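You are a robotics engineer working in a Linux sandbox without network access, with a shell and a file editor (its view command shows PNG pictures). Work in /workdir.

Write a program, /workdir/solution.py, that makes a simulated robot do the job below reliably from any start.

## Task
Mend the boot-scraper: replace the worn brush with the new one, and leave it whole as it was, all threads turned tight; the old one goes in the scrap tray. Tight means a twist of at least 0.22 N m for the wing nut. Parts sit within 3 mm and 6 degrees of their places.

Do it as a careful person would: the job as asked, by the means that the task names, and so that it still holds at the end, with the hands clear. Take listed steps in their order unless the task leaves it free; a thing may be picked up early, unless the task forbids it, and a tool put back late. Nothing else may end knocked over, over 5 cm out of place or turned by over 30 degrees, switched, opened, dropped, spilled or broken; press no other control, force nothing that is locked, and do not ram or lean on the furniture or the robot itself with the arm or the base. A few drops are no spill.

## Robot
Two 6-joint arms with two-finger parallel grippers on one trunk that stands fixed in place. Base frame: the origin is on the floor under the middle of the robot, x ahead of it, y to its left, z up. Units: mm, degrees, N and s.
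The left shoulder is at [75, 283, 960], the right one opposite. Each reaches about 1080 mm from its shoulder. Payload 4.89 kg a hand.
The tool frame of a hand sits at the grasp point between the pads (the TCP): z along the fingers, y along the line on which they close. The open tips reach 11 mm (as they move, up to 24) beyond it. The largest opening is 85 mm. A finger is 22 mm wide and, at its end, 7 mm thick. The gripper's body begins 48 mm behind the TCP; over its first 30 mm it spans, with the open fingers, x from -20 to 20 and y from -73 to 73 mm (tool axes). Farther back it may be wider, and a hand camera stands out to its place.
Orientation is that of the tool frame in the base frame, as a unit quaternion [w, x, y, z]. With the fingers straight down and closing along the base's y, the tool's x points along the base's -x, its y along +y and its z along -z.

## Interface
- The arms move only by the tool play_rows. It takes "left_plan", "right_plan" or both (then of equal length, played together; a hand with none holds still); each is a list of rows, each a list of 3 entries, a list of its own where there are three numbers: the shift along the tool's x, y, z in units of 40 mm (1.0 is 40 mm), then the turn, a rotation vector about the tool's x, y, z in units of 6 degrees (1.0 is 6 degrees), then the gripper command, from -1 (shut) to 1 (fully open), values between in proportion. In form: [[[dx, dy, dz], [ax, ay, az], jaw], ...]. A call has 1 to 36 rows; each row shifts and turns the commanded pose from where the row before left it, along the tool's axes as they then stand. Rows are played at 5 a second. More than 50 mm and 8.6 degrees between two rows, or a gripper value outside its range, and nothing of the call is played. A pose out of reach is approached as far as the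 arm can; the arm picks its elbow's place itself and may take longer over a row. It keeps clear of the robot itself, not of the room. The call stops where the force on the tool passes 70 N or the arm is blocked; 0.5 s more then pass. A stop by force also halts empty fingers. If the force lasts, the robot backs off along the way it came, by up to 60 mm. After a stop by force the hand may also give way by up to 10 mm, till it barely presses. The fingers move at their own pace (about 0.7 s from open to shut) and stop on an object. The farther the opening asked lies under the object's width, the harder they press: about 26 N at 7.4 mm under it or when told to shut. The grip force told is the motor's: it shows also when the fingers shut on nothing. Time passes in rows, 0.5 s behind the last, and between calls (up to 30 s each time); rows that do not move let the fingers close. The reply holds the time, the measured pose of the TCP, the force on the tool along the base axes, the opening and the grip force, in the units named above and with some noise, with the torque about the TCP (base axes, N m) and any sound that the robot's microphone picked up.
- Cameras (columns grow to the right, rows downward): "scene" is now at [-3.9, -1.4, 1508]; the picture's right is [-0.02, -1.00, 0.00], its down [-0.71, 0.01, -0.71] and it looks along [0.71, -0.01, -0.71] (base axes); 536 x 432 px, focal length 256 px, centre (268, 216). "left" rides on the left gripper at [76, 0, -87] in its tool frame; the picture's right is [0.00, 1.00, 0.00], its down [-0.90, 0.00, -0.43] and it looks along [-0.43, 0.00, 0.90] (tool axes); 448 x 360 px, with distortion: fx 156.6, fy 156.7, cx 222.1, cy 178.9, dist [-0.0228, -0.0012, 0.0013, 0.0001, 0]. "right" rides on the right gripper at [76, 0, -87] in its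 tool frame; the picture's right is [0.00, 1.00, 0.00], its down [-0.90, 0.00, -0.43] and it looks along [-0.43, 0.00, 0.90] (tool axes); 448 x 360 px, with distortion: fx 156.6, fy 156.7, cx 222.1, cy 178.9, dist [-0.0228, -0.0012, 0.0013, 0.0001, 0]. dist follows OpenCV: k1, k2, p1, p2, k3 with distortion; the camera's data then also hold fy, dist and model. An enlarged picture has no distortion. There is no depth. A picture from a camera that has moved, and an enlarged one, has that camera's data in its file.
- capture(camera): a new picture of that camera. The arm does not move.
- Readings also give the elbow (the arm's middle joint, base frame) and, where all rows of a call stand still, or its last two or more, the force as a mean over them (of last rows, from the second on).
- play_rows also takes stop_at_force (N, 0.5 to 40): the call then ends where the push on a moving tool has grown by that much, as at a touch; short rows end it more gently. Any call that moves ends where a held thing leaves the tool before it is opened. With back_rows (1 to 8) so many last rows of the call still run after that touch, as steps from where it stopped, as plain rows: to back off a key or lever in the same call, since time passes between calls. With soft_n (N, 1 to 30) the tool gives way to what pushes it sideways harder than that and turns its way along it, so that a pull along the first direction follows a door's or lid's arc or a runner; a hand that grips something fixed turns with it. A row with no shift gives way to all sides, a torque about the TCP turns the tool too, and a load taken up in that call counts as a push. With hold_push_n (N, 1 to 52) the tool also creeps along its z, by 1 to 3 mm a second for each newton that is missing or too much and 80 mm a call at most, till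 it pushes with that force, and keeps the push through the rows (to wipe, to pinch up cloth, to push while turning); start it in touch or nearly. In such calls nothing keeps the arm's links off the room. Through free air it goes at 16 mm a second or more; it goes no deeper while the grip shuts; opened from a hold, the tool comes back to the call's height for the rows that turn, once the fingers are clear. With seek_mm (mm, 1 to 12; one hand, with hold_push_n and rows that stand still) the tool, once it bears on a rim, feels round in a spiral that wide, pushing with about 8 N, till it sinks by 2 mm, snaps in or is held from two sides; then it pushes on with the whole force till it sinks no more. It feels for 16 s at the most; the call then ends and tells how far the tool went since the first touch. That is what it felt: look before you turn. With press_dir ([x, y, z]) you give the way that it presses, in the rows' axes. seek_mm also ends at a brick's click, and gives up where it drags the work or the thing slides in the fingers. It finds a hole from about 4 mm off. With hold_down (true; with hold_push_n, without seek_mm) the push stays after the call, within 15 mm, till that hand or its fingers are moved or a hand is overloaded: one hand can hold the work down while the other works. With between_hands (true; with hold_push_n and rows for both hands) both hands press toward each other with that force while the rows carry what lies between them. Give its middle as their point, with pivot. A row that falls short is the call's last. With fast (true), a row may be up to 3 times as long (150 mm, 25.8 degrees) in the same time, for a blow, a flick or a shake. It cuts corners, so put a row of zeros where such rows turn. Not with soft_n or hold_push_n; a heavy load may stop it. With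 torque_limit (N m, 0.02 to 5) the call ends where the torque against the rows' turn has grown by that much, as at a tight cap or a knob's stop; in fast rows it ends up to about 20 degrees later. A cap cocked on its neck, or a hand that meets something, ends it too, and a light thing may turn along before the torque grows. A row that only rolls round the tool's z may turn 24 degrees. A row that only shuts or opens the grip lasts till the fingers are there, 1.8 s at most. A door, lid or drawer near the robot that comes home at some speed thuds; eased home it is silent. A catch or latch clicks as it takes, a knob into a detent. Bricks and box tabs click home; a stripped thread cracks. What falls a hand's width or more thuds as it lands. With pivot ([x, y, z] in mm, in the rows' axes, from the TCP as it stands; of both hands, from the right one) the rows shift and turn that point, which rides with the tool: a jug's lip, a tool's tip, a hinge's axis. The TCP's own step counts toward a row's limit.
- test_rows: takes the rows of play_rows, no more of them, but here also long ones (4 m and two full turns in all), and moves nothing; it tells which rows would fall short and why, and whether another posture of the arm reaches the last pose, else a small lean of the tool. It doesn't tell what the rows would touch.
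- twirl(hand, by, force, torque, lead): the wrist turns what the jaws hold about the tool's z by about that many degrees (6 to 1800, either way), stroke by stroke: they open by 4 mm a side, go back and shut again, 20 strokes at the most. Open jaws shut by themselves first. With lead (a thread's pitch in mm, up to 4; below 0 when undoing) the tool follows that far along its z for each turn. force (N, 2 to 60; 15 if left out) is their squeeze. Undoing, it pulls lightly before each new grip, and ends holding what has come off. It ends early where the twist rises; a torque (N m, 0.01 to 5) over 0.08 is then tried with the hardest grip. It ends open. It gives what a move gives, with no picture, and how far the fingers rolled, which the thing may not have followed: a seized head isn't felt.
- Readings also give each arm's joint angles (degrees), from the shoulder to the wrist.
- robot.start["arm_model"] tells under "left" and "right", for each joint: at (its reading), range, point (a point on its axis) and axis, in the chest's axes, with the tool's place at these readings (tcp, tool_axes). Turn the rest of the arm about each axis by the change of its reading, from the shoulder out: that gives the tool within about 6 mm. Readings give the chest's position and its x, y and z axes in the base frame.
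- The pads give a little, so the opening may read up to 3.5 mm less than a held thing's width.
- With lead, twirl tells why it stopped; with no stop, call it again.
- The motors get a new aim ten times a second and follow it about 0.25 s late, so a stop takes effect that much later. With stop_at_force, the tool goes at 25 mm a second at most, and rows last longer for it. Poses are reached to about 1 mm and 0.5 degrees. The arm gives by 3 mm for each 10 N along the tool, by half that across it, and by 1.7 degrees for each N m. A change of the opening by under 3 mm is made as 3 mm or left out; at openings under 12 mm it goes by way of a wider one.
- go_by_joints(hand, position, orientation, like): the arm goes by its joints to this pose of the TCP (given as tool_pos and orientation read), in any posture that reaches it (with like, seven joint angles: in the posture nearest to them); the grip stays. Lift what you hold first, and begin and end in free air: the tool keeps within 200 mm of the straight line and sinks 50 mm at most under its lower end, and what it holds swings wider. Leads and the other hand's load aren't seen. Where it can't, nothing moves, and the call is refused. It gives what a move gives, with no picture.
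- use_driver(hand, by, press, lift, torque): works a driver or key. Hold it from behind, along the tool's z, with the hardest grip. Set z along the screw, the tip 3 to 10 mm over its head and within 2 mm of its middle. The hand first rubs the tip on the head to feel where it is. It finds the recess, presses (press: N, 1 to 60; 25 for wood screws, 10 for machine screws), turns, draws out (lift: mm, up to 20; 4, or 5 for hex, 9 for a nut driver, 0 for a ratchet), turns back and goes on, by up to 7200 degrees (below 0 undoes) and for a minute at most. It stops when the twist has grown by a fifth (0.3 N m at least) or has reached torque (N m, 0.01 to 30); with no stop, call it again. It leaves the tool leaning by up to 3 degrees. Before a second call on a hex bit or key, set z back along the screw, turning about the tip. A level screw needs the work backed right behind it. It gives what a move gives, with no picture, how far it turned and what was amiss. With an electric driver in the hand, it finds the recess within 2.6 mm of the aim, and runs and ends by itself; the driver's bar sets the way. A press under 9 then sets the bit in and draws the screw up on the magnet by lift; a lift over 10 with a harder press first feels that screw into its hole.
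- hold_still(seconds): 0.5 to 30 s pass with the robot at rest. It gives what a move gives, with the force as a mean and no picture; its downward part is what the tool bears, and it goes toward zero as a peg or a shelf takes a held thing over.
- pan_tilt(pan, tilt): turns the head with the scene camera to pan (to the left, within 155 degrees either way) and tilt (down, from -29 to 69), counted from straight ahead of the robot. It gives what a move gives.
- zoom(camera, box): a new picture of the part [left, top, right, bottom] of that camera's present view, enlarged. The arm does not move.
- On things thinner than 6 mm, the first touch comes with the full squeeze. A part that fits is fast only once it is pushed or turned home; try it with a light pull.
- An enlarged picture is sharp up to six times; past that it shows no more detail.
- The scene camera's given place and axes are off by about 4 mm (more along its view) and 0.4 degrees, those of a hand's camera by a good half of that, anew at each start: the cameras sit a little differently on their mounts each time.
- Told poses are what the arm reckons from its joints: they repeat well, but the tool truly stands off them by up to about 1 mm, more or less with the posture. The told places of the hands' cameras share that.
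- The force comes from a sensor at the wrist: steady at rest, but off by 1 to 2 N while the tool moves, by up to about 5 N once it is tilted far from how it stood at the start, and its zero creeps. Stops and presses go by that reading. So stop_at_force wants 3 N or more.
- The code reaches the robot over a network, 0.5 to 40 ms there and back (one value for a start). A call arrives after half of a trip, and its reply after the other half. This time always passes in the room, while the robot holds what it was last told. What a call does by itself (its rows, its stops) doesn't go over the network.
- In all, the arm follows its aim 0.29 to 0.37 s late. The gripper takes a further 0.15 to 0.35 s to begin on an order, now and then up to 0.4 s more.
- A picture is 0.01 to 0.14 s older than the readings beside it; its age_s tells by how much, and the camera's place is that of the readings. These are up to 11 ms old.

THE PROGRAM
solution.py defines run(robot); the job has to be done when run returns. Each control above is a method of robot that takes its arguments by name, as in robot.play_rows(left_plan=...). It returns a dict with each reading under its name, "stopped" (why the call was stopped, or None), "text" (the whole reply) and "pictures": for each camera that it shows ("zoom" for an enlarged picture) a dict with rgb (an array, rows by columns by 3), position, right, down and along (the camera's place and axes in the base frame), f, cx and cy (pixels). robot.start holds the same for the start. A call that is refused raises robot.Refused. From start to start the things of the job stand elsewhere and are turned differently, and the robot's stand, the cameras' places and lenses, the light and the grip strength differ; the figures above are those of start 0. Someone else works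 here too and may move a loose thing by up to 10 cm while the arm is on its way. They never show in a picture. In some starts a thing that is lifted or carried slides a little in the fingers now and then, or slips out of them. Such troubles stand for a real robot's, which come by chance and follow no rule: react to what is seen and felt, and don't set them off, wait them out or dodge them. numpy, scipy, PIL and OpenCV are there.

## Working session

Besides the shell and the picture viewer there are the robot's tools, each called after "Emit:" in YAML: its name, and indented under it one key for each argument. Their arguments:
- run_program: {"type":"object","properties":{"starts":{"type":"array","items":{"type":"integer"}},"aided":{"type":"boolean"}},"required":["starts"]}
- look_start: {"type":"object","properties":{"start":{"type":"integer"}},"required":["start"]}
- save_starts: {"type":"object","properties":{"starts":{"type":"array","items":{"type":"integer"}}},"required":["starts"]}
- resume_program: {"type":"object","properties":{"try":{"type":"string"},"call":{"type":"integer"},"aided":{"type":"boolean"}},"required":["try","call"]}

Start 0 reads:
clock: 0.0
left_tool_pos: [584.5, 342.0, 1115.6]
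left_orientation: [0.0, 0.001, 1.0, 0.0]
left_ft_force: [-0.1, 0.0, 0.2]
left_ft_torque: [0.0, -0.01, 0.0]
left_grip_width: 85.1
left_gripper_force: 0.1
left_joint angles: [-6.2, 3.0, 0.0, 90.9, 93.9, 90.0, -6.3]
left_elbow: [83.1, 415.1, 1384.2]
right_tool_pos: [533.4, -172.0, 1124.6]
right_orientation: [0.0, 0.0, 1.0, 0.0]
right_ft_force: [0.2, 0.3, 0.1]
right_ft_torque: [-0.04, 0.02, 0.01]
right_grip_width: 85.1
right_gripper_force: 0.1
right_joint angles: [13.1, 3.5, 0.0, 89.1, 92.5, 90.0, 13.1]
right_elbow: [83.9, -406.7, 1384.0]
chest position: [0.1, -0.0, 960.0]
chest axes: [[1.0, 0.0, 0.0], [0.0, 1.0, 0.0], [0.0, 0.0, 1.0]]
head pan, tilt: [-1.0, 45.1]
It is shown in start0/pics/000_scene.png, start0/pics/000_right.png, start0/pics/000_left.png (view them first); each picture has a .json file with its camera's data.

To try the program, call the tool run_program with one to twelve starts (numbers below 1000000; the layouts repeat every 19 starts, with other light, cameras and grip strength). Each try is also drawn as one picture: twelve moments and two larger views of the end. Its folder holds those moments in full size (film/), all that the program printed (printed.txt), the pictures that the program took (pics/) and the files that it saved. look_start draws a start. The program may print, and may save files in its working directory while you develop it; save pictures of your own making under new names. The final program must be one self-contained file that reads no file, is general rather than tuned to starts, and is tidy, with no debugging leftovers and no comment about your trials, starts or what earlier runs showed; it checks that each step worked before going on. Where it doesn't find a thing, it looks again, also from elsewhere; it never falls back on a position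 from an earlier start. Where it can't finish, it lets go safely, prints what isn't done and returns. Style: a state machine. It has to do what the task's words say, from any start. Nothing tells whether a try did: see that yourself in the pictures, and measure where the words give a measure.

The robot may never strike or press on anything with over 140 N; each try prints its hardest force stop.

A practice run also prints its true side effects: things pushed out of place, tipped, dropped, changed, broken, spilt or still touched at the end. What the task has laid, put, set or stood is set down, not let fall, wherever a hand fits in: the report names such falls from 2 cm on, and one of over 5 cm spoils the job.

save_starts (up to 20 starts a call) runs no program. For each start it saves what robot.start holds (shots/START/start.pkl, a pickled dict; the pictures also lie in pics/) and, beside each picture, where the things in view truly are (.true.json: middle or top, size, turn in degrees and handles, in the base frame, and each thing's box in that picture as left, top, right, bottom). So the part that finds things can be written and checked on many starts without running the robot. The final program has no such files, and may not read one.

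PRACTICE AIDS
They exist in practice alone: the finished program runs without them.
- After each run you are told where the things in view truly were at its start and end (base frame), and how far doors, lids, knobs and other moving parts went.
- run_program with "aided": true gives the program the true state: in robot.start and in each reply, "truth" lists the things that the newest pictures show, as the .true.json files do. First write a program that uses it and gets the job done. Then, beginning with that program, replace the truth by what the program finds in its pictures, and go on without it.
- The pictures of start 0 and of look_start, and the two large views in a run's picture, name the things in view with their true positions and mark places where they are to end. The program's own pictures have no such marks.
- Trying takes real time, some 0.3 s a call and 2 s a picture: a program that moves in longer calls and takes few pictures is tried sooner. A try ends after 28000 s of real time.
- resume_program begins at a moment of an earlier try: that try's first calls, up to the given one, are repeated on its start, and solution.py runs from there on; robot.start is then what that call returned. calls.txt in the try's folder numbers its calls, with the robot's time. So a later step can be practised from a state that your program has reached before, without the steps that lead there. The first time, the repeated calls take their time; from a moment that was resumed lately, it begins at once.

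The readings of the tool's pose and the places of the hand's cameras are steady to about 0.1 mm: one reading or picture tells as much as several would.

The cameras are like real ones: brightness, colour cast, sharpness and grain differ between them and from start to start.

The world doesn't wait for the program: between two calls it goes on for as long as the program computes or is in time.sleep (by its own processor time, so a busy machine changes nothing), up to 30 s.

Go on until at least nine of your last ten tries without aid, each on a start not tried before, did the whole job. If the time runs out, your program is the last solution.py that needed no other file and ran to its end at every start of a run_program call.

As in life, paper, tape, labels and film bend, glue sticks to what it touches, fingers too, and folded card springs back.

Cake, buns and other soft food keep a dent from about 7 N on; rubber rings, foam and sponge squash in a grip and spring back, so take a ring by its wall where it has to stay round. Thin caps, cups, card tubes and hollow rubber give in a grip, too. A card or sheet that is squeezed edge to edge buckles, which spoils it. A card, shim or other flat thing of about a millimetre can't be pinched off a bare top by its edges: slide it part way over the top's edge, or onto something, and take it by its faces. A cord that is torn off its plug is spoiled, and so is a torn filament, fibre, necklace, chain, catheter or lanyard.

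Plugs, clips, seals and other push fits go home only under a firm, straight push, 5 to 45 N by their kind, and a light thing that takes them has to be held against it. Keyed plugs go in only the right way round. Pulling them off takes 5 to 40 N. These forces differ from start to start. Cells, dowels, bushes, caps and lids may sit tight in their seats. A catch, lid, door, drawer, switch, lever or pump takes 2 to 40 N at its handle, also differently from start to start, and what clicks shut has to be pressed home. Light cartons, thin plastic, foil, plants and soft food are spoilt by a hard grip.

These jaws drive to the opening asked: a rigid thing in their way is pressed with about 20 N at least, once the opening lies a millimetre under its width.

```bash
cd /workdir; ls -laR . | head -50; cat start0/pics/*.json; nproc; free -g
```

```text
.:
total 16
drwxr-xr-x  4 agent agent 4096 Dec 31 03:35 .
drwxr-xr-x 22 root  root  4096 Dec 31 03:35 ..
drwxr-xr-x  2 agent agent 4096 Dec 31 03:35 pics
drwxr-xr-x  3 agent agent 4096 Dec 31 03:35 start0

./pics:
total 8
drwxr-xr-x 2 agent agent 4096 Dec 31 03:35 .
drwxr-xr-x 4 agent agent 4096 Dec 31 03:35 ..

./start0:
total 12
drwxr-xr-x 3 agent agent 4096 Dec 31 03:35 .
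drwxr-xr-x 4 agent agent 4096 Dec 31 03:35 ..
drwxr-xr-x 2 agent agent 4096 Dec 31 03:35 pics

./start0/pics:
total 784
drwxr-xr-x 2 agent agent   4096 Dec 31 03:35 .
drwxr-xr-x 3 agent agent   4096 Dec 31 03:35 ..
-rw-r--r-- 1 agent agent    273 Jan  1  1970 000_left.json
-rw-r--r-- 1 agent agent 240918 Jan  1  1970 000_left.png
-rw-r--r-- 1 agent agent    273 Jan  1  1970 000_right.json
-rw-r--r-- 1 agent agent 231860 Jan  1  1970 000_right.png
-rw-r--r-- 1 agent agent    194 Jan  1  1970 000_scene.json
-rw-r--r-- 1 agent agent 305349 Jan  1  1970 000_scene.png
{"position": [508.9, 342.3, 1203.5], "right": [0.0005, 1.0, 0.0001], "down": [0.9032, -0.0005, 0.4293], "along": [0.4293, -0.0002, -0.9032], "f": 156.6, "cx": 222.1, "cy": 178.9, "fy": 156.7, "dist": [-0.0228, -0.0012, 0.0013, 0.0001, 0], "model": "radial", "age_s": 0.053}{"position": [458.4, -172.2, 1210.9], "right": [-0.0015, 1.0, 0.0006], "down": [0.9033, 0.0011, 0.4291], "along": [0.4291, 0.0011, -0.9033], "f": 156.6, "cx": 222.1, "cy": 178.9, "fy": 156.7, "dist": [-0.0228, -0.0012, 0.0013, 0.0001, 0], "model": "radial", "age_s": 0.048}{"position": [-3.9, -1.4, 1508.0], "right": [-0.0169, -0.9999, 0.0], "down": [-0.7081, 0.0119, -0.706], "along": [0.7059, -0.0119, -0.7082], "f": 256.1, "cx": 268.0, "cy": 216.0, "age_s": 0.045}2
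               total        used        free      shared  buff/cache   available
Mem:               3           0           3           0           0           3
Swap:              0           0           0
```

View /workdir/start0/pics/000_scene.png

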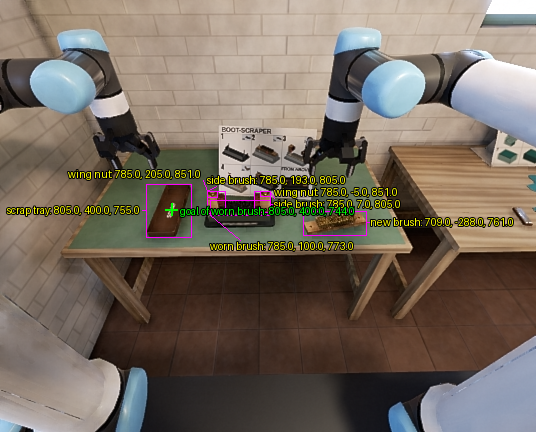

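View /workdir/start0/pics/000_right.png

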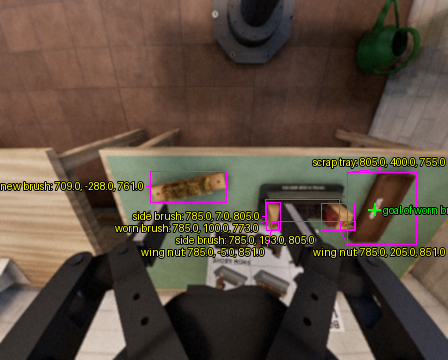

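View /workdir/start0/pics/000_left.png

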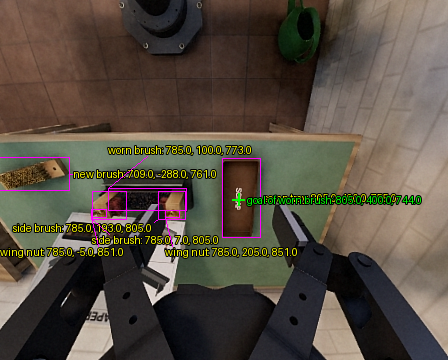

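Emit:
save_starts:
  starts: [0,1,2,3,4,5,6,7,8,9,10,11,12,13,14,15,16,17,18]

```text
shots/0: start.pkl, pics/000_scene.true.json, pics/000_right.true.json, pics/000_left.true.json
shots/1: start.pkl, pics/000_scene.true.json, pics/000_right.true.json, pics/000_left.true.json
shots/2: start.pkl, pics/000_scene.true.json, pics/000_right.true.json, pics/000_left.true.json
shots/3: start.pkl, pics/000_scene.true.json, pics/000_right.true.json, pics/000_left.true.json
shots/4: start.pkl, pics/000_scene.true.json, pics/000_right.true.json, pics/000_left.true.json
shots/5: start.pkl, pics/000_scene.true.json, pics/000_right.true.json, pics/000_left.true.json
shots/6: start.pkl, pics/000_scene.true.json, pics/000_right.true.json, pics/000_left.true.json
shots/7: start.pkl, pics/000_scene.true.json, pics/000_right.true.json, pics/000_left.true.json
shots/8: start.pkl, pics/000_scene.true.json, pics/000_right.true.json, pics/000_left.true.json
shots/9: start.pkl, pics/000_scene.true.json, pics/000_right.true.json, pics/000_left.true.json
shots/10: start.pkl, pics/000_scene.true.json, pics/000_right.true.json, pics/000_left.true.json
shots/11: start.pkl, pics/000_scene.true.json, pics/000_right.true.json, pics/000_left.true.json
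shots/12: start.pkl, pics/000_scene.true.json, pics/000_right.true.json, pics/000_left.true.json
shots/13: start.pkl, pics/000_scene.true.json, pics/000_right.true.json, pics/000_left.true.json
shots/14: start.pkl, pics/000_scene.true.json, pics/000_right.true.json, pics/000_left.true.json
shots/15: start.pkl, pics/000_scene.true.json, pics/000_right.true.json, pics/000_left.true.json
shots/16: start.pkl, pics/000_scene.true.json, pics/000_right.true.json, pics/000_left.true.json
shots/17: start.pkl, pics/000_scene.true.json, pics/000_right.true.json, pics/000_left.true.json
shots/18: start.pkl, pics/000_scene.true.json, pics/000_right.true.json, pics/000_left.true.json
```

```bash
cd /workdir; cat > solution.py <<'E'
def run(robot):
    print({k:v for k,v in robot.start.items() if k!='pictures'})
    r=robot.zoom(camera='scene',box=[212,115,322,185])
    print(r['text'])
    r=robot.zoom(camera='scene',box=[195,170,285,240])
    r=robot.zoom(camera='scene',box=[290,180,380,250])
    r=robot.zoom(camera='scene',box=[125,175,215,245])
    r=robot.zoom(camera='left',box=[80,165,200,255])
    r=robot.zoom(camera='right',box=[245,165,365,255])
    r=robot.zoom(camera='right',box=[140,150,240,220])
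    print(r['pictures']['zoom'].keys(), r['pictures']['zoom']['rgb'].shape)
E
```

```text
(no output)
```

Emit:
run_program:
  starts: [0]
  aided: true

```text
start 0: the program ran to its end; ended at 0 s after 7 calls; force stops 0; side effects: none; picture: runs/002_start0/film.png
truly, at the start (base frame, mm): new brush middle [709.0, -288.0, 761.0], turned 103.0 degrees; side brush middle [785.0, 193.0, 805.0], turned -90.0 degrees; side brush middle [785.0, 7.0, 805.0], turned 90.0 degrees; wing nut middle [785.0, 205.0, 851.0], turned -90.0 degrees; wing nut middle [785.0, -5.0, 851.0], turned -90.0 degrees; worn brush middle [785.0, 100.0, 773.0], turned -90.0 degrees; boots scrap top [805.0, 400.0, 744.0], turned 0.0 degrees; scrap tray middle [805.0, 400.0, 755.0], turned 0.0 degrees
truly, at the end (base frame, mm): new brush middle [709.0, -288.0, 761.0], turned 103.0 degrees; side brush middle [785.0, 193.0, 805.0], turned -90.0 degrees; side brush middle [785.0, 7.0, 805.0], turned 90.0 degrees; wing nut middle [785.0, 205.0, 851.0], turned -90.0 degrees; wing nut middle [785.0, -5.0, 851.0], turned -90.0 degrees; worn brush middle [785.0, 100.0, 773.0], turned -90.0 degrees; boots scrap top [805.0, 400.0, 744.0], turned 0.0 degrees; scrap tray middle [805.0, 400.0, 755.0], turned 0.0 degrees
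': [740.0, 782.0]}, {'name': 'side brush', 'centre': [785.0, 193.0, 805.0], 'size': [63.0, 54.0, 70.0], 'yaw': -90.0, 'tilt': 0, 'foot_top_z': [770.0, 840.0]}, {'name': 'side brush', 'centre': [785.0, 7.0, 805.0], 'size': [63.0, 54.0, 70.0], 'yaw': 90.0, 'tilt': 0, 'foot_top_z': [770.0, 840.0]}, {'name': 'wing nut', 'centre': [785.0, 205.0, 851.0], 'size': [40.0, 16.0, 22.0], 'yaw': -90.0, 'tilt': 0, 'foot_top_z': [840.0, 862.0]}, {'name': 'wing nut', 'centre': [785.0, -5.0, 851.0], 'size': [40.0, 16.0, 22.0], 'yaw': -90.0, 'tilt': 0, 'foot_top_z': [840.0, 862.0]}, {'name': 'worn brush', 'centre': [785.0, 100.0, 773.0], 'size': [250.0, 54.0, 42.0], 'yaw': -90.0, 'tilt': 0, 'foot_top_z': [752.0, 794.0]}, {'name': 'boots scrap', 'top': [805.0, 400.0, 744.0], 'size': [294.0, 104.0], 'yaw': 0.0}, {'name': 'scrap tray', 'centre': [805.0, 400.0, 755.0], 'size': [300.0, 110.0, 30.0], 'yaw': 0.0, 'tilt': 0, 'foot_top_z': [740.0, 770.0]}], 'arm_model': {'left': {'at': [-6.19, 2.97, 0.01, 90.92, 93.88, 89.99, -6.28], 'range': [[-170.0, 170.0], [-95.0, 112.0], [0.0, 0.0], [2.0, 164.0], [-66.0, 273.0], [-170.0, 170.0], [-175.0, 175.0]], 'point': [[60.0, 420.0, 0.0], [74.9, 282.8, 0.0], [74.9, 282.8, 0.0], [82.7, 415.4, 424.4], [471.5, 457.6, 397.8], [485.2, 331.4, 397.8], [584.6, 342.1, 297.8]], 'axis': [[0.0, 0.0, -1.0], [-0.1079, 0.9942, 0.0], [0.0, 0.0, 0.0], [-0.1079, 0.9942, 0.0], [0.1079, -0.9942, 0.0], [0.9942, 0.1079, -0.0002], [0.0002, 0.0001, 1.0]], 'slides': [False, False, False, False, False, False, False], 'tcp': [584.6, 342.1, 155.7], 'tool_axes': [[-1.0, 0.0016, 0.0002], [0.0016, 1.0, -0.0001], [-0.0002, -0.0001, -1.0]]}, 'right': {'at': [13.11, 3.48, 0.0, 89.08, 92.54, 89.97, 13.1], 'range': [[-170.0, 170.0], [-95.0, 112.0], [0.0, 0.0], [2.0, 164.0], [-66.0, 273.0],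 [-170.0, 170.0], [-175.0, 175.0]], 'point': [[60.0, -420.0, 0.0], [28.7, -285.6, 0.0], [28.7, -285.6, 0.0], [83.5, -407.3, 424.2], [464.9, -318.5, 406.8], [436.1, -194.8, 406.8], [533.5, -172.1, 306.7]], 'axis': [[0.0, 0.0, 1.0], [-0.2268, 0.9739, 0.0], [0.0, 0.0, 0.0], [-0.2268, 0.9739, 0.0], [0.2268, -0.9739, 0.0], [-0.9739, -0.2268, 0.0003], [-0.0004, 0.0004, -1.0]], 'slides': [False, False, False, False, False, False, False], 'tcp': [533.4, -172.0, 164.7], 'tool_axes': [[-1.0, -0.0002, 0.0004], [-0.0002, 1.0, 0.0004], [-0.0004, 0.0004, -1.0]]}}}
4.87 times; it has an f, cx and cy of its own
dict_keys(['position', 'right', 'down', 'along', 'f', 'cx', 'cy', 'age_s', 'rgb']) (358, 448, 3)
```

```bash
cd /workdir; ls -R runs | head -50; cat runs/002_start0/printed.txt | head -c 6000; cat runs/002_start0/calls.txt
```

```text
runs:
002_start0

runs/002_start0:
calls.txt
film
film.png
pics
printed.txt
solution.py

runs/002_start0/film:
00_0s.png
01_0s.png
02_0s.png
03_0s.png
04_0s.png
05_0s.png
06_0s.png
07_0s.png
08_0s.png
09_0s.png
10_0s.png
11_0s.png

runs/002_start0/pics:
000_left.json
000_left.png
000_right.json
000_right.png
000_scene.json
000_scene.png
001_zoom.json
001_zoom.png
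002_zoom.json
002_zoom.png
003_zoom.json
003_zoom.png
004_zoom.json
004_zoom.png
005_zoom.json
005_zoom.png
006_zoom.json
006_zoom.png
007_zoom.json
007_zoom.png
{'stopped': None, 'text': 'clock: 0.0\nleft_tool_pos: [584.5, 342.0, 1115.6]\nleft_orientation: [0.0, 0.001, 1.0, 0.0]\nleft_ft_force: [-0.1, 0.0, 0.2]\nleft_ft_torque: [0.0, -0.01, 0.0]\nleft_grip_width: 85.1\nleft_gripper_force: 0.1\nleft_joint angles: [-6.2, 3.0, 0.0, 90.9, 93.9, 90.0, -6.3]\nleft_elbow: [83.1, 415.1, 1384.2]\nright_tool_pos: [533.4, -172.0, 1124.6]\nright_orientation: [0.0, 0.0, 1.0, 0.0]\nright_ft_force: [0.2, 0.3, 0.1]\nright_ft_torque: [-0.04, 0.02, 0.01]\nright_grip_width: 85.1\nright_gripper_force: 0.1\nright_joint angles: [13.1, 3.5, 0.0, 89.1, 92.5, 90.0, 13.1]\nright_elbow: [83.9, -406.7, 1384.0]\nchest position: [0.1, -0.0, 960.0]\nchest axes: [[1.0, 0.0, 0.0], [0.0, 1.0, 0.0], [0.0, 0.0, 1.0]]\nhead pan, tilt: [-1.0, 45.1]', 'clock': 0.0, 'left_tool_pos': [584.5, 342.0, 1115.6], 'left_orientation': [0.0, 0.001, 1.0, 0.0], 'left_ft_force': [-0.1, 0.0, 0.2], 'left_ft_torque': [0.0, -0.01, 0.0], 'left_grip_width': 85.1, 'left_gripper_force': 0.1, 'left_joint angles': [-6.2, 3.0, 0.0, 90.9, 93.9, 90.0, -6.3], 'left_elbow': [83.1, 415.1, 1384.2], 'right_tool_pos': [533.4, -172.0, 1124.6], 'right_orientation': [0.0, 0.0, 1.0, 0.0], 'right_ft_force': [0.2, 0.3, 0.1], 'right_ft_torque': [-0.04, 0.02, 0.01], 'right_grip_width': 85.1, 'right_gripper_force': 0.1, 'right_joint angles': [13.1, 3.5, 0.0, 89.1, 92.5, 90.0, 13.1], 'right_elbow': [83.9, -406.7, 1384.0], 'chest position': [0.1, -0.0, 960.0], 'chest axes': [[1.0, 0.0, 0.0], [0.0, 1.0, 0.0], [0.0, 0.0, 1.0]], 'head pan, tilt': [-1.0, 45.1], 'truth': [{'name': 'new brush', 'centre': [709.0, -288.0, 761.0], 'size': [250.0, 54.0, 42.0],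 'yaw': 103.0, 'tilt': 0, 'foot_top_z': [740.0, 782.0]}, {'name': 'side brush', 'centre': [785.0, 193.0, 805.0], 'size': [63.0, 54.0, 70.0], 'yaw': -90.0, 'tilt': 0, 'foot_top_z': [770.0, 840.0]}, {'name': 'side brush', 'centre': [785.0, 7.0, 805.0], 'size': [63.0, 54.0, 70.0], 'yaw': 90.0, 'tilt': 0, 'foot_top_z': [770.0, 840.0]}, {'name': 'wing nut', 'centre': [785.0, 205.0, 851.0], 'size': [40.0, 16.0, 22.0], 'yaw': -90.0, 'tilt': 0, 'foot_top_z': [840.0, 862.0]}, {'name': 'wing nut', 'centre': [785.0, -5.0, 851.0], 'size': [40.0, 16.0, 22.0], 'yaw': -90.0, 'tilt': 0, 'foot_top_z': [840.0, 862.0]}, {'name': 'worn brush', 'centre': [785.0, 100.0, 773.0], 'size': [250.0, 54.0, 42.0], 'yaw': -90.0, 'tilt': 0, 'foot_top_z': [752.0, 794.0]}, {'name': 'boots scrap', 'top': [805.0, 400.0, 744.0], 'size': [294.0, 104.0], 'yaw': 0.0}, {'name': 'scrap tray', 'centre': [805.0, 400.0, 755.0], 'size': [300.0, 110.0, 30.0], 'yaw': 0.0, 'tilt': 0, 'foot_top_z': [740.0, 770.0]}], 'arm_model': {'left': {'at': [-6.19, 2.97, 0.01, 90.92, 93.88, 89.99, -6.28], 'range': [[-170.0, 170.0], [-95.0, 112.0], [0.0, 0.0], [2.0, 164.0], [-66.0, 273.0], [-170.0, 170.0], [-175.0, 175.0]], 'point': [[60.0, 420.0, 0.0], [74.9, 282.8, 0.0], [74.9, 282.8, 0.0], [82.7, 415.4, 424.4], [471.5, 457.6, 397.8], [485.2, 331.4, 397.8], [584.6, 342.1, 297.8]], 'axis': [[0.0, 0.0, -1.0], [-0.1079, 0.9942, 0.0], [0.0, 0.0, 0.0], [-0.1079, 0.9942, 0.0], [0.1079, -0.9942, 0.0], [0.9942, 0.1079, -0.0002], [0.0002, 0.0001, 1.0]], 'slides': [False, False, False, False, False, False, False], 'tcp': [584.6, 342.1, 155.7], 'tool_axes': [[-1.0, 0.0016, 0.0002], [0.0016, 1.0, -0.0001], [-0.0002, -0.0001, -1.0]]}, 'right': {'at': [13.11, 3.48, 0.0, 89.08, 92.54, 89.97, 13.1], 'range': [[-170.0, 170.0], [-95.0, 112.0], [0.0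, 0.0], [2.0, 164.0], [-66.0, 273.0], [-170.0, 170.0], [-175.0, 175.0]], 'point': [[60.0, -420.0, 0.0], [28.7, -285.6, 0.0], [28.7, -285.6, 0.0], [83.5, -407.3, 424.2], [464.9, -318.5, 406.8], [436.1, -194.8, 406.8], [533.5, -172.1, 306.7]], 'axis': [[0.0, 0.0, 1.0], [-0.2268, 0.9739, 0.0], [0.0, 0.0, 0.0], [-0.2268, 0.9739, 0.0], [0.2268, -0.9739, 0.0], [-0.9739, -0.2268, 0.0003], [-0.0004, 0.0004, -1.0]], 'slides': [False, False, False, False, False, False, False], 'tcp': [533.4, -172.0, 164.7], 'tool_axes': [[-1.0, -0.0002, 0.0004], [-0.0002, 1.0, 0.0004], [-0.0004, 0.0004, -1.0]]}}}
4.87 times; it has an f, cx and cy of its own
dict_keys(['position', 'right', 'down', 'along', 'f', 'cx', 'cy', 'age_s', 'rgb']) (358, 448, 3)
1 0.0 s zoom
2 0.0 s zoom
3 0.1 s zoom
4 0.1 s zoom
5 0.1 s zoom
6 0.1 s zoom
7 0.1 s zoom
```

View /workdir/runs/002_start0/pics/001_zoom.png

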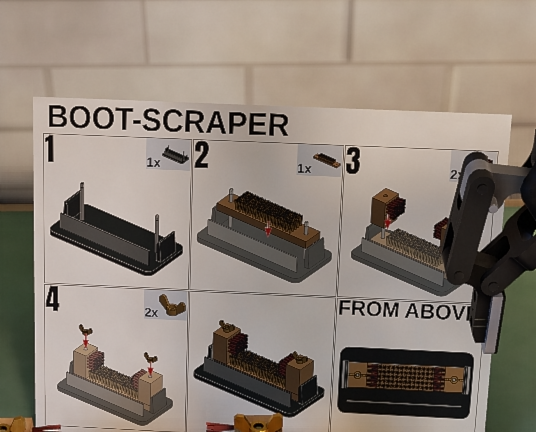

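View /workdir/runs/002_start0/pics/002_zoom.png

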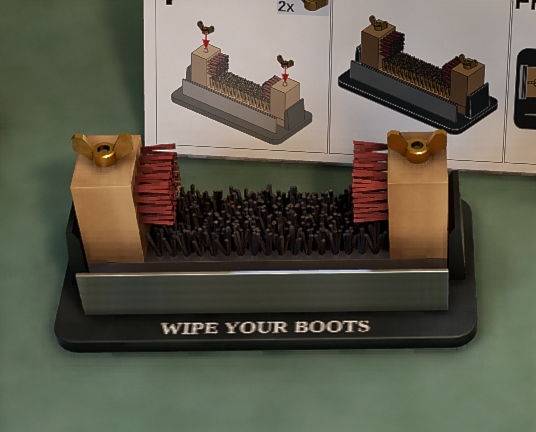

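View /workdir/runs/002_start0/pics/003_zoom.png

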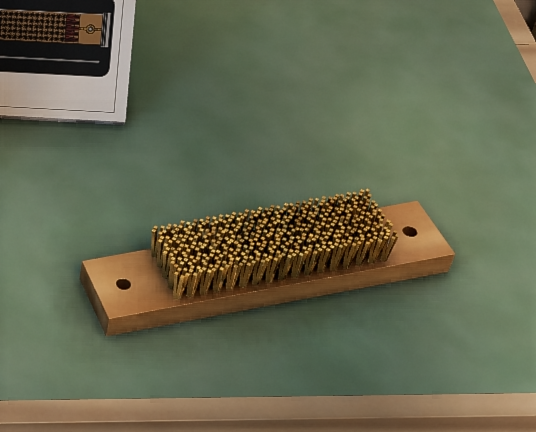

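View /workdir/runs/002_start0/pics/005_zoom.png

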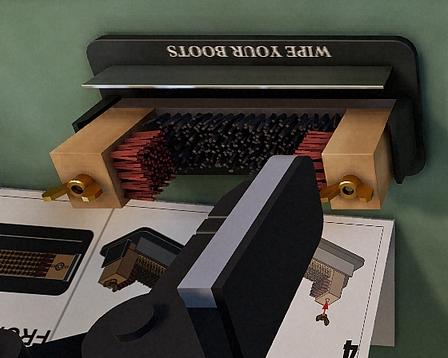

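View /workdir/runs/002_start0/film.png

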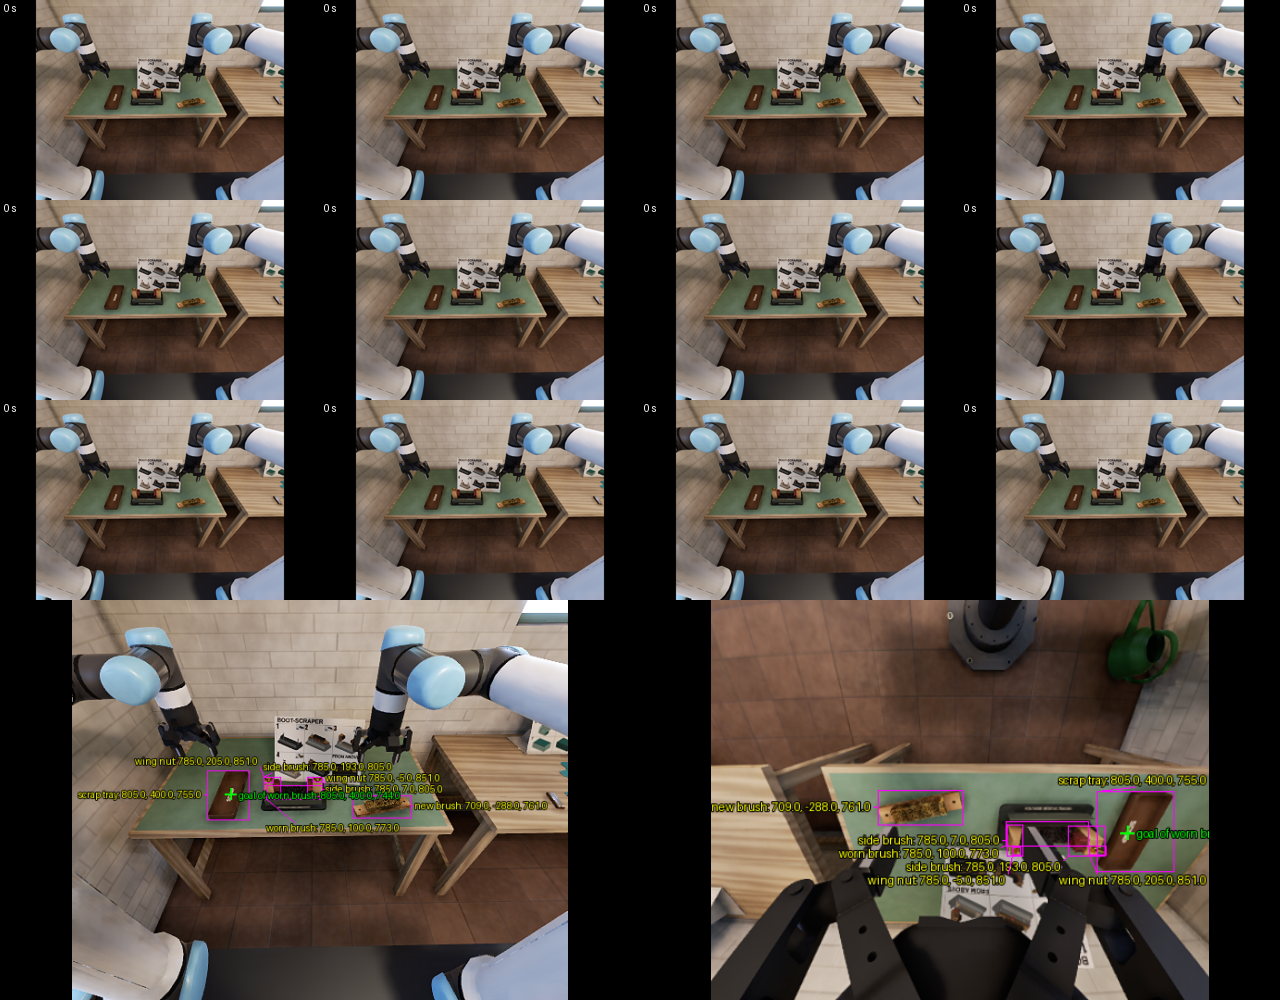

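```bash
cd /workdir; python3 -c "
import json,pickle,glob
for s in range(19):
    d=pickle.load(open(f'shots/{s}/start.pkl','rb'))
    seen={}
    for c in ['scene','left','right']:
        t=json.load(open(f'shots/{s}/pics/000_{c}.true.json'))
        if s==0 and c=='scene': print(t)
        t=t if isinstance(t,list) else t.get('things',t)
        for o in t:
            seen[(o['name'],tuple(o.get('centre',o.get('top'))))]=o
    print(s,d['left_tool_pos'],d['right_tool_pos'],d['head pan, tilt'],d['pictures']['scene']['position'],d['chest position'], d['pictures']['scene']['f'], d['pictures']['left']['f'],d['pictures']['left']['rgb'].shape)
    for k,o in seen.items(): print('    ',k,o['size'],o['yaw'])
"
python3 -c "
from PIL import Image
W=Image.new('RGB',(536*4,300*5))
for s in range(19):
    im=Image.open(f'/workdir/shots/{s}/pics/000_scene.png').crop((0,40,536,340))
    W.paste(im,((s%4)*536,(s//4)*300))
W.save('/workdir/pics/all.png')
"
```

```text
{'time_s': 0.0, 'things': [{'name': 'new brush', 'centre': [709.0, -288.0, 761.0], 'size': [250.0, 54.0, 42.0], 'yaw': 103.0, 'tilt': 0, 'foot_top_z': [740.0, 782.0], 'box': [303, 211, 366, 235]}, {'name': 'side brush', 'centre': [785.0, 193.0, 805.0], 'size': [63.0, 54.0, 70.0], 'yaw': -90.0, 'tilt': 0, 'foot_top_z': [770.0, 840.0], 'box': [207, 191, 225, 213]}, {'name': 'side brush', 'centre': [785.0, 7.0, 805.0], 'size': [63.0, 54.0, 70.0], 'yaw': 90.0, 'tilt': 0, 'foot_top_z': [770.0, 840.0], 'box': [254, 191, 270, 212]}, {'name': 'wing nut', 'centre': [785.0, 205.0, 851.0], 'size': [40.0, 16.0, 22.0], 'yaw': -90.0, 'tilt': 0, 'foot_top_z': [840.0, 862.0], 'box': [207, 191, 217, 197]}, {'name': 'wing nut', 'centre': [785.0, -5.0, 851.0], 'size': [40.0, 16.0, 22.0], 'yaw': -90.0, 'tilt': 0, 'foot_top_z': [840.0, 862.0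], 'box': [260, 191, 270, 196]}, {'name': 'worn brush', 'centre': [785.0, 100.0, 773.0], 'size': [250.0, 54.0, 42.0], 'yaw': -90.0, 'tilt': 0, 'foot_top_z': [752.0, 794.0], 'box': [210, 200, 270, 215]}, {'name': 'boots scrap', 'top': [805.0, 400.0, 744.0], 'size': [294.0, 104.0], 'yaw': 0.0}, {'name': 'scrap tray', 'centre': [805.0, 400.0, 755.0], 'size': [300.0, 110.0, 30.0], 'yaw': 0.0, 'tilt': 0, 'foot_top_z': [740.0, 770.0], 'box': [146, 184, 191, 237]}]}
0 [584.5, 342.0, 1115.6] [533.4, -172.0, 1124.6] [-1.0, 45.1] [-3.900e+00 -1.400e+00  1.508e+03] [0.1, -0.0, 960.0] 256.1 156.6 (360, 448, 3)
     ('new brush', (709.0, -288.0, 761.0)) [250.0, 54.0, 42.0] 103.0
     ('side brush', (785.0, 193.0, 805.0)) [63.0, 54.0, 70.0] -90.0
     ('side brush', (785.0, 7.0, 805.0)) [63.0, 54.0, 70.0] 90.0
     ('wing nut', (785.0, 205.0, 851.0)) [40.0, 16.0, 22.0] -90.0
     ('wing nut', (785.0, -5.0, 851.0)) [40.0, 16.0, 22.0] -90.0
     ('worn brush', (785.0, 100.0, 773.0)) [250.0, 54.0, 42.0] -90.0
     ('boots scrap', (805.0, 400.0, 744.0)) [294.0, 104.0] 0.0
     ('scrap tray', (805.0, 400.0, 755.0)) [300.0, 110.0, 30.0] 0.0
1 [538.3, 155.9, 1127.2] [494.5, -263.3, 1062.0] [0.0, 44.4] [  -3.3    0.  1509.1] [0.1, -0.1, 960.0] 263.1 156.6 (360, 448, 3)
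     ('new brush', (894.0, -306.0, 761.0)) [250.0, 54.0, 42.0] 91.0
     ('side brush', (785.0, 43.0, 805.0)) [63.0, 54.0, 70.0] -90.0
     ('side brush', (785.0, -143.0, 805.0)) [63.0, 54.0, 70.0] 90.0
     ('wing nut', (785.0, 55.0, 851.0)) [40.0, 16.0, 22.0] -90.0
     ('wing nut', (785.0, -155.0, 851.0)) [40.0, 16.0, 22.0] -90.0
     ('worn brush', (785.0, -50.0, 773.0)) [250.0, 54.0, 42.0] -90.0
     ('boots scrap', (805.0, 250.0, 744.0)) [294.0, 104.0] 0.0
2 [547.9, 117.1, 1071.2] [460.5, -319.5, 1141.8] [-10.1, 46.3] [  -6.1  -14.2 1506.4] [0.2, -0.0, 959.9] 277.7 156.6 (360, 448, 3)
     ('new brush', (755.0, -522.0, 761.0)) [250.0, 54.0, 42.0] -99.0
     ('side brush', (735.0, -7.0, 805.0)) [63.0, 54.0, 70.0] -90.0
     ('side brush', (735.0, -193.0, 805.0)) [63.0, 54.0, 70.0] 90.0
     ('wing nut', (735.0, 5.0, 851.0)) [40.0, 16.0, 22.0] -90.0
     ('wing nut', (735.0, -205.0, 851.0)) [40.0, 16.0, 22.0] -90.0
     ('worn brush', (735.0, -100.0, 773.0)) [250.0, 54.0, 42.0] -90.0
     ('boots scrap', (755.0, 200.0, 744.0)) [294.0, 104.0] 0.0
     ('scrap tray', (755.0, 200.0, 755.0)) [300.0, 110.0, 30.0] 0.0
     ('boot-scraper base', (722.0, -100.0, 793.0)) [290.0, 145.0, 107.0] -90.0
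3 [554.9, 229.4, 1094.2] [673.1, -229.4, 1047.2] [7.1, 43.1] [  -3.    10.3 1510.9] [0.0, -0.0, 960.0] 259.0 156.6 (360, 448, 3)
     ('new brush', (883.0, -195.0, 761.0)) [250.0, 54.0, 42.0] 176.0
     ('side brush', (885.0, 143.0, 805.0)) [63.0, 54.0, 70.0] -90.0
     ('side brush', (885.0, -43.0, 805.0)) [63.0, 54.0, 70.0] 90.0
     ('wing nut', (885.0, 155.0, 851.0)) [40.0, 16.0, 22.0] -90.0
     ('wing nut', (885.0, -55.0, 851.0)) [40.0, 16.0, 22.0] -90.0
     ('worn brush', (885.0, 50.0, 773.0)) [250.0, 54.0, 42.0] -90.0
     ('boots scrap', (905.0, 350.0, 744.0)) [294.0, 104.0] 0.0
4 [588.2, 206.8, 1072.0] [531.9, -175.6, 1086.1] [4.0, 47.0] [  -5.7    5.6 1505.3] [-0.1, -0.1, 960.1] 200.8 156.6 (360, 448, 3)
     ('new brush', (721.0, -276.0, 761.0)) [250.0, 54.0, 42.0] 24.0
     ('side brush', (685.0, 93.0, 805.0)) [63.0, 54.0, 70.0] -90.0
     ('side brush', (685.0, -93.0, 805.0)) [63.0, 54.0, 70.0] 90.0
     ('wing nut', (685.0, 105.0, 851.0)) [40.0, 16.0, 22.0] -90.0
     ('wing nut', (685.0, -105.0, 851.0)) [40.0, 16.0, 22.0] -90.0
     ('worn brush', (685.0, 0.0, 773.0)) [250.0, 54.0, 42.0] -90.0
     ('boots scrap', (705.0, 300.0, 744.0)) [294.0, 104.0] 0.0
     ('scrap tray', (705.0, 300.0, 755.0)) [300.0, 110.0, 30.0] 0.0
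     ('boot-scraper base', (672.0, 0.0, 793.0)) [290.0, 145.0, 107.0] -90.0
5 [534.1, 168.8, 1128.8] [609.1, -319.0, 1064.8] [-3.0, 46.9] [  -5.5   -4.3 1505.5] [-0.2, -0.1, 960.0] 213.0 156.6 (360, 448, 3)
     ('new brush', (692.0, -373.0, 761.0)) [250.0, 54.0, 42.0] -13.0
     ('side brush', (735.0, -7.0, 805.0)) [63.0, 54.0, 70.0] -90.0
     ('side brush', (735.0, -193.0, 805.0)) [63.0, 54.0, 70.0] 90.0
     ('wing nut', (735.0, 5.0, 851.0)) [40.0, 16.0, 22.0] -90.0
     ('wing nut', (735.0, -205.0, 851.0)) [40.0, 16.0, 22.0] -90.0
     ('worn brush', (735.0, -100.0, 773.0)) [250.0, 54.0, 42.0] -90.0
     ('boots scrap', (755.0, 200.0, 744.0)) [294.0, 104.0] 0.0
     ('boot-scraper base', (722.0, -100.0, 793.0)) [290.0, 145.0, 107.0] -90.0
     ('scrap tray', (755.0, 200.0, 755.0)) [300.0, 110.0, 30.0] 0.0
6 [665.2, 194.9, 1041.1] [644.6, -453.0, 1102.3] [-7.1, 43.0] [  -2.9  -10.3 1511. ] [0.0, 0.0, 960.0] 211.7 156.6 (360, 448, 3)
     ('new brush', (811.0, -440.0, 761.0)) [250.0, 54.0, 42.0] -164.0
     ('side brush', (785.0, -7.0, 805.0)) [63.0, 54.0, 70.0] -90.0
     ('side brush', (785.0, -193.0, 805.0)) [63.0, 54.0, 70.0] 90.0
     ('wing nut', (785.0, 5.0, 851.0)) [40.0, 16.0, 22.0] -90.0
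     ('wing nut', (785.0, -205.0, 851.0)) [40.0, 16.0, 22.0] -90.0
     ('worn brush', (785.0, -100.0, 773.0)) [250.0, 54.0, 42.0] -90.0
     ('boots scrap', (805.0, 200.0, 744.0)) [294.0, 104.0] 0.0
     ('scrap tray', (805.0, 200.0, 755.0)) [300.0, 110.0, 30.0] 0.0
     ('boot-scraper base', (772.0, -100.0, 793.0)) [290.0, 145.0, 107.0] -90.0
7 [635.7, 313.7, 1110.9] [532.8, -264.4, 1131.6] [2.1, 43.4] [  -2.6    3.  1510.4] [0.1, 0.2, 960.0] 242.0 156.6 (360, 448, 3)
     ('new brush', (699.0, -292.0, 761.0)) [250.0, 54.0, 42.0] -92.0
     ('side brush', (685.0, 93.0, 805.0)) [63.0, 54.0, 70.0] -90.0
     ('side brush', (685.0, -93.0, 805.0)) [63.0, 54.0, 70.0] 90.0
     ('wing nut', (685.0, 105.0, 851.0)) [40.0, 16.0, 22.0] -90.0
     ('wing nut', (685.0, -105.0, 851.0)) [40.0, 16.0, 22.0] -90.0
     ('worn brush', (685.0, 0.0, 773.0)) [250.0, 54.0, 42.0] -90.0
     ('boots scrap', (705.0, 300.0, 744.0)) [294.0, 104.0] 0.0
     ('scrap tray', (705.0, 300.0, 755.0)) [300.0, 110.0, 30.0] 0.0
8 [648.4, 195.7, 1056.3] [625.2, -304.8, 1118.1] [-14.0, 45.2] [  -6.5  -19.9 1507.8] [-0.0, 0.0, 960.0] 234.8 156.6 (360, 448, 3)
     ('new brush', (768.0, -334.0, 761.0)) [250.0, 54.0, 42.0] -128.0
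     ('side brush', (785.0, 43.0, 805.0)) [63.0, 54.0, 70.0] -90.0
     ('side brush', (785.0, -143.0, 805.0)) [63.0, 54.0, 70.0] 90.0
     ('wing nut', (785.0, 55.0, 851.0)) [40.0, 16.0, 22.0] -90.0
     ('wing nut', (785.0, -155.0, 851.0)) [40.0, 16.0, 22.0] -90.0
     ('worn brush', (785.0, -50.0, 773.0)) [250.0, 54.0, 42.0] -90.0
     ('boots scrap', (805.0, 250.0, 744.0)) [294.0, 104.0] 0.0
     ('scrap tray', (805.0, 250.0, 755.0)) [300.0, 110.0, 30.0] 0.0
     ('boot-scraper base', (772.0, -50.0, 793.0)) [290.0, 145.0, 107.0] -90.0
9 [534.6, 167.5, 1063.2] [513.5, -223.7, 1116.3] [4.2, 45.0] [  -4.     6.  1508.2] [0.1, -0.1, 959.8] 219.5 156.6 (360, 448, 3)
     ('new brush', (806.0, -295.0, 761.0)) [250.0, 54.0, 42.0] -7.0
     ('side brush', (735.0, 93.0, 805.0)) [63.0, 54.0, 70.0] -90.0
     ('side brush', (735.0, -93.0, 805.0)) [63.0, 54.0, 70.0] 90.0
     ('wing nut', (735.0, 105.0, 851.0)) [40.0, 16.0, 22.0] -90.0
     ('wing nut', (735.0, -105.0, 851.0)) [40.0, 16.0, 22.0] -90.0
     ('worn brush', (735.0, 0.0, 773.0)) [250.0, 54.0, 42.0] -90.0
     ('boots scrap', (755.0, 300.0, 744.0)) [294.0, 104.0] 0.0
     ('boot-scraper base', (722.0, 0.0, 793.0)) [290.0, 145.0, 107.0] -90.0
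     ('scrap tray', (755.0, 300.0, 755.0)) [300.0, 110.0, 30.0] 0.0
10 [605.3, 235.0, 1039.2] [542.1, -253.1, 1126.0] [-11.2, 40.8] [  -2.3  -16.6 1514.2] [-0.1, 0.0, 960.0] 278.0 156.6 (360, 448, 3)
     ('new brush', (744.0, -397.0, 761.0)) [250.0, 54.0, 42.0] -29.0
     ('side brush', (785.0, 43.0, 805.0)) [63.0, 54.0, 70.0] -90.0
     ('side brush', (785.0, -143.0, 805.0)) [63.0, 54.0, 70.0] 90.0
     ('wing nut', (785.0, 55.0, 851.0)) [40.0, 16.0, 22.0] -90.0
     ('wing nut', (785.0, -155.0, 851.0)) [40.0, 16.0, 22.0] -90.0
     ('worn brush', (785.0, -50.0, 773.0)) [250.0, 54.0, 42.0] -90.0
     ('boots scrap', (805.0, 250.0, 744.0)) [294.0, 104.0] 0.0
     ('scrap tray', (805.0, 250.0, 755.0)) [300.0, 110.0, 30.0] 0.0
     ('boot-scraper base', (772.0, -50.0, 793.0)) [290.0, 145.0, 107.0] -90.0
11 [535.2, 372.3, 1047.1] [549.2, -109.4, 1126.1] [-5.5, 30.8] [   4.8   -8.7 1529.8] [0.1, 0.0, 960.0] 208.2 156.6 (360, 448, 3)
     ('new brush', (882.0, -254.0, 761.0)) [250.0, 54.0, 42.0] -150.0
     ('side brush', (835.0, 193.0, 805.0)) [63.0, 54.0, 70.0] -90.0
     ('side brush', (835.0, 7.0, 805.0)) [63.0, 54.0, 70.0] 90.0
     ('wing nut', (835.0, 205.0, 851.0)) [40.0, 16.0, 22.0] -90.0
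     ('wing nut', (835.0, -5.0, 851.0)) [40.0, 16.0, 22.0] -90.0
     ('worn brush', (835.0, 100.0, 773.0)) [250.0, 54.0, 42.0] -90.0
     ('boots scrap', (855.0, 400.0, 744.0)) [294.0, 104.0] 0.0
     ('scrap tray', (855.0, 400.0, 755.0)) [300.0, 110.0, 30.0] 0.0
12 [660.0, 266.4, 1079.5] [508.3, -235.6, 1143.1] [-11.4, 48.6] [  -8.5  -15.7 1503.1] [-0.1, 0.1, 959.9] 217.9 156.6 (360, 448, 3)
     ('new brush', (641.0, -440.0, 761.0)) [250.0, 54.0, 42.0] -147.0
     ('side brush', (685.0, 43.0, 805.0)) [63.0, 54.0, 70.0] -90.0
     ('side brush', (685.0, -143.0, 805.0)) [63.0, 54.0, 70.0] 90.0
     ('wing nut', (685.0, 55.0, 851.0)) [40.0, 16.0, 22.0] -90.0
     ('wing nut', (685.0, -155.0, 851.0)) [40.0, 16.0, 22.0] -90.0
     ('worn brush', (685.0, -50.0, 773.0)) [250.0, 54.0, 42.0] -90.0
     ('boots scrap', (705.0, 250.0, 744.0)) [294.0, 104.0] 0.0
     ('scrap tray', (705.0, 250.0, 755.0)) [300.0, 110.0, 30.0] 0.0
13 [585.3, 337.1, 1085.7] [599.6, -211.9, 1078.7] [2.3, 41.5] [-1.1000e+00  3.5000e+00  1.5133e+03] [-0.0, -0.0, 960.1] 266.5 156.6 (360, 448, 3)
     ('new brush', (730.0, -194.0, 761.0)) [250.0, 54.0, 42.0] -92.0
     ('side brush', (735.0, 193.0, 805.0)) [63.0, 54.0, 70.0] -90.0
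     ('side brush', (735.0, 7.0, 805.0)) [63.0, 54.0, 70.0] 90.0
     ('wing nut', (735.0, 205.0, 851.0)) [40.0, 16.0, 22.0] -90.0
     ('wing nut', (735.0, -5.0, 851.0)) [40.0, 16.0, 22.0] -90.0
     ('worn brush', (735.0, 100.0, 773.0)) [250.0, 54.0, 42.0] -90.0
     ('boots scrap', (755.0, 400.0, 744.0)) [294.0, 104.0] 0.0
     ('scrap tray', (755.0, 400.0, 755.0)) [300.0, 110.0, 30.0] 0.0
     ('boot-scraper base', (722.0, 100.0, 793.0)) [290.0, 145.0, 107.0] -90.0
14 [577.3, 346.7, 1094.8] [528.6, -186.5, 1107.2] [4.4, 47.1] [  -5.8    6.2 1505.2] [-0.1, 0.1, 960.0] 263.8 156.6 (360, 448, 3)
     ('new brush', (740.0, -270.0, 761.0)) [250.0, 54.0, 42.0] 116.0
     ('side brush', (685.0, 193.0, 805.0)) [63.0, 54.0, 70.0] -90.0
     ('side brush', (685.0, 7.0, 805.0)) [63.0, 54.0, 70.0] 90.0
     ('wing nut', (685.0, 205.0, 851.0)) [40.0, 16.0, 22.0] -90.0
     ('wing nut', (685.0, -5.0, 851.0)) [40.0, 16.0, 22.0] -90.0
     ('worn brush', (685.0, 100.0, 773.0)) [250.0, 54.0, 42.0] -90.0
     ('boots scrap', (705.0, 400.0, 744.0)) [294.0, 104.0] 0.0
     ('scrap tray', (705.0, 400.0, 755.0)) [300.0, 110.0, 30.0] 0.0
     ('boot-scraper base', (672.0, 100.0, 793.0)) [290.0, 145.0, 107.0] -90.0
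15 [553.5, 271.7, 1102.4] [591.4, -267.7, 1089.0] [-4.1, 48.0] [  -6.6   -5.8 1503.9] [-0.0, -0.1, 959.9] 220.7 156.6 (360, 448, 3)
     ('new brush', (821.0, -299.0, 761.0)) [250.0, 54.0, 42.0] 84.0
     ('side brush', (785.0, 93.0, 805.0)) [63.0, 54.0, 70.0] -90.0
     ('side brush', (785.0, -93.0, 805.0)) [63.0, 54.0, 70.0] 90.0
     ('wing nut', (785.0, 105.0, 851.0)) [40.0, 16.0, 22.0] -90.0
     ('wing nut', (785.0, -105.0, 851.0)) [40.0, 16.0, 22.0] -90.0
     ('worn brush', (785.0, 0.0, 773.0)) [250.0, 54.0, 42.0] -90.0
     ('boots scrap', (805.0, 300.0, 744.0)) [294.0, 104.0] 0.0
     ('scrap tray', (805.0, 300.0, 755.0)) [300.0, 110.0, 30.0] 0.0
16 [545.7, 129.1, 1127.1] [649.2, -373.9, 1057.1] [-8.1, 43.6] [  -3.5  -11.8 1510.1] [0.0, 0.0, 959.9] 266.0 156.6 (360, 448, 3)
     ('new brush', (772.0, -332.0, 761.0)) [250.0, 54.0, 42.0] 178.0
     ('side brush', (785.0, -7.0, 805.0)) [63.0, 54.0, 70.0] -90.0
     ('side brush', (785.0, -193.0, 805.0)) [63.0, 54.0, 70.0] 90.0
     ('wing nut', (785.0, 5.0, 851.0)) [40.0, 16.0, 22.0] -90.0
     ('wing nut', (785.0, -205.0, 851.0)) [40.0, 16.0, 22.0] -90.0
     ('worn brush', (785.0, -100.0, 773.0)) [250.0, 54.0, 42.0] -90.0
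     ('boots scrap', (805.0, 200.0, 744.0)) [294.0, 104.0] 0.0
     ('boot-scraper base', (772.0, -100.0, 793.0)) [290.0, 145.0, 107.0] -90.0
17 [497.0, 259.9, 1077.5] [580.9, -175.6, 1044.2] [13.0, 31.0] [   2.7   20.6 1529.5] [0.0, -0.1, 959.8] 237.8 156.6 (360, 448, 3)
     ('new brush', (865.0, -232.0, 761.0)) [250.0, 54.0, 42.0] -159.0
     ('side brush', (785.0, 93.0, 805.0)) [63.0, 54.0, 70.0] -90.0
     ('side brush', (785.0, -93.0, 805.0)) [63.0, 54.0, 70.0] 90.0
     ('wing nut', (785.0, 105.0, 851.0)) [40.0, 16.0, 22.0] -90.0
     ('wing nut', (785.0, -105.0, 851.0)) [40.0, 16.0, 22.0] -90.0
     ('worn brush', (785.0, 0.0, 773.0)) [250.0, 54.0, 42.0] -90.0
     ('boots scrap', (805.0, 300.0, 744.0)) [294.0, 104.0] 0.0
     ('boot-scraper base', (772.0, 0.0, 793.0)) [290.0, 145.0, 107.0] -90.0
18 [531.5, 178.7, 1086.9] [681.6, -260.6, 1051.0] [2.2, 41.2] [-9.0000e-01  3.3000e+00  1.5138e+03] [-0.1, 0.1, 960.0] 248.5 156.6 (360, 448, 3)
     ('new brush', (811.0, -298.0, 761.0)) [250.0, 54.0, 42.0] -100.0
     ('side brush', (835.0, 93.0, 805.0)) [63.0, 54.0, 70.0] -90.0
     ('side brush', (835.0, -93.0, 805.0)) [63.0, 54.0, 70.0] 90.0
     ('wing nut', (835.0, 105.0, 851.0)) [40.0, 16.0, 22.0] -90.0
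     ('wing nut', (835.0, -105.0, 851.0)) [40.0, 16.0, 22.0] -90.0
     ('worn brush', (835.0, 0.0, 773.0)) [250.0, 54.0, 42.0] -90.0
     ('boots scrap', (855.0, 300.0, 744.0)) [294.0, 104.0] 0.0
     ('boot-scraper base', (822.0, 0.0, 793.0)) [290.0, 145.0, 107.0] -90.0
```

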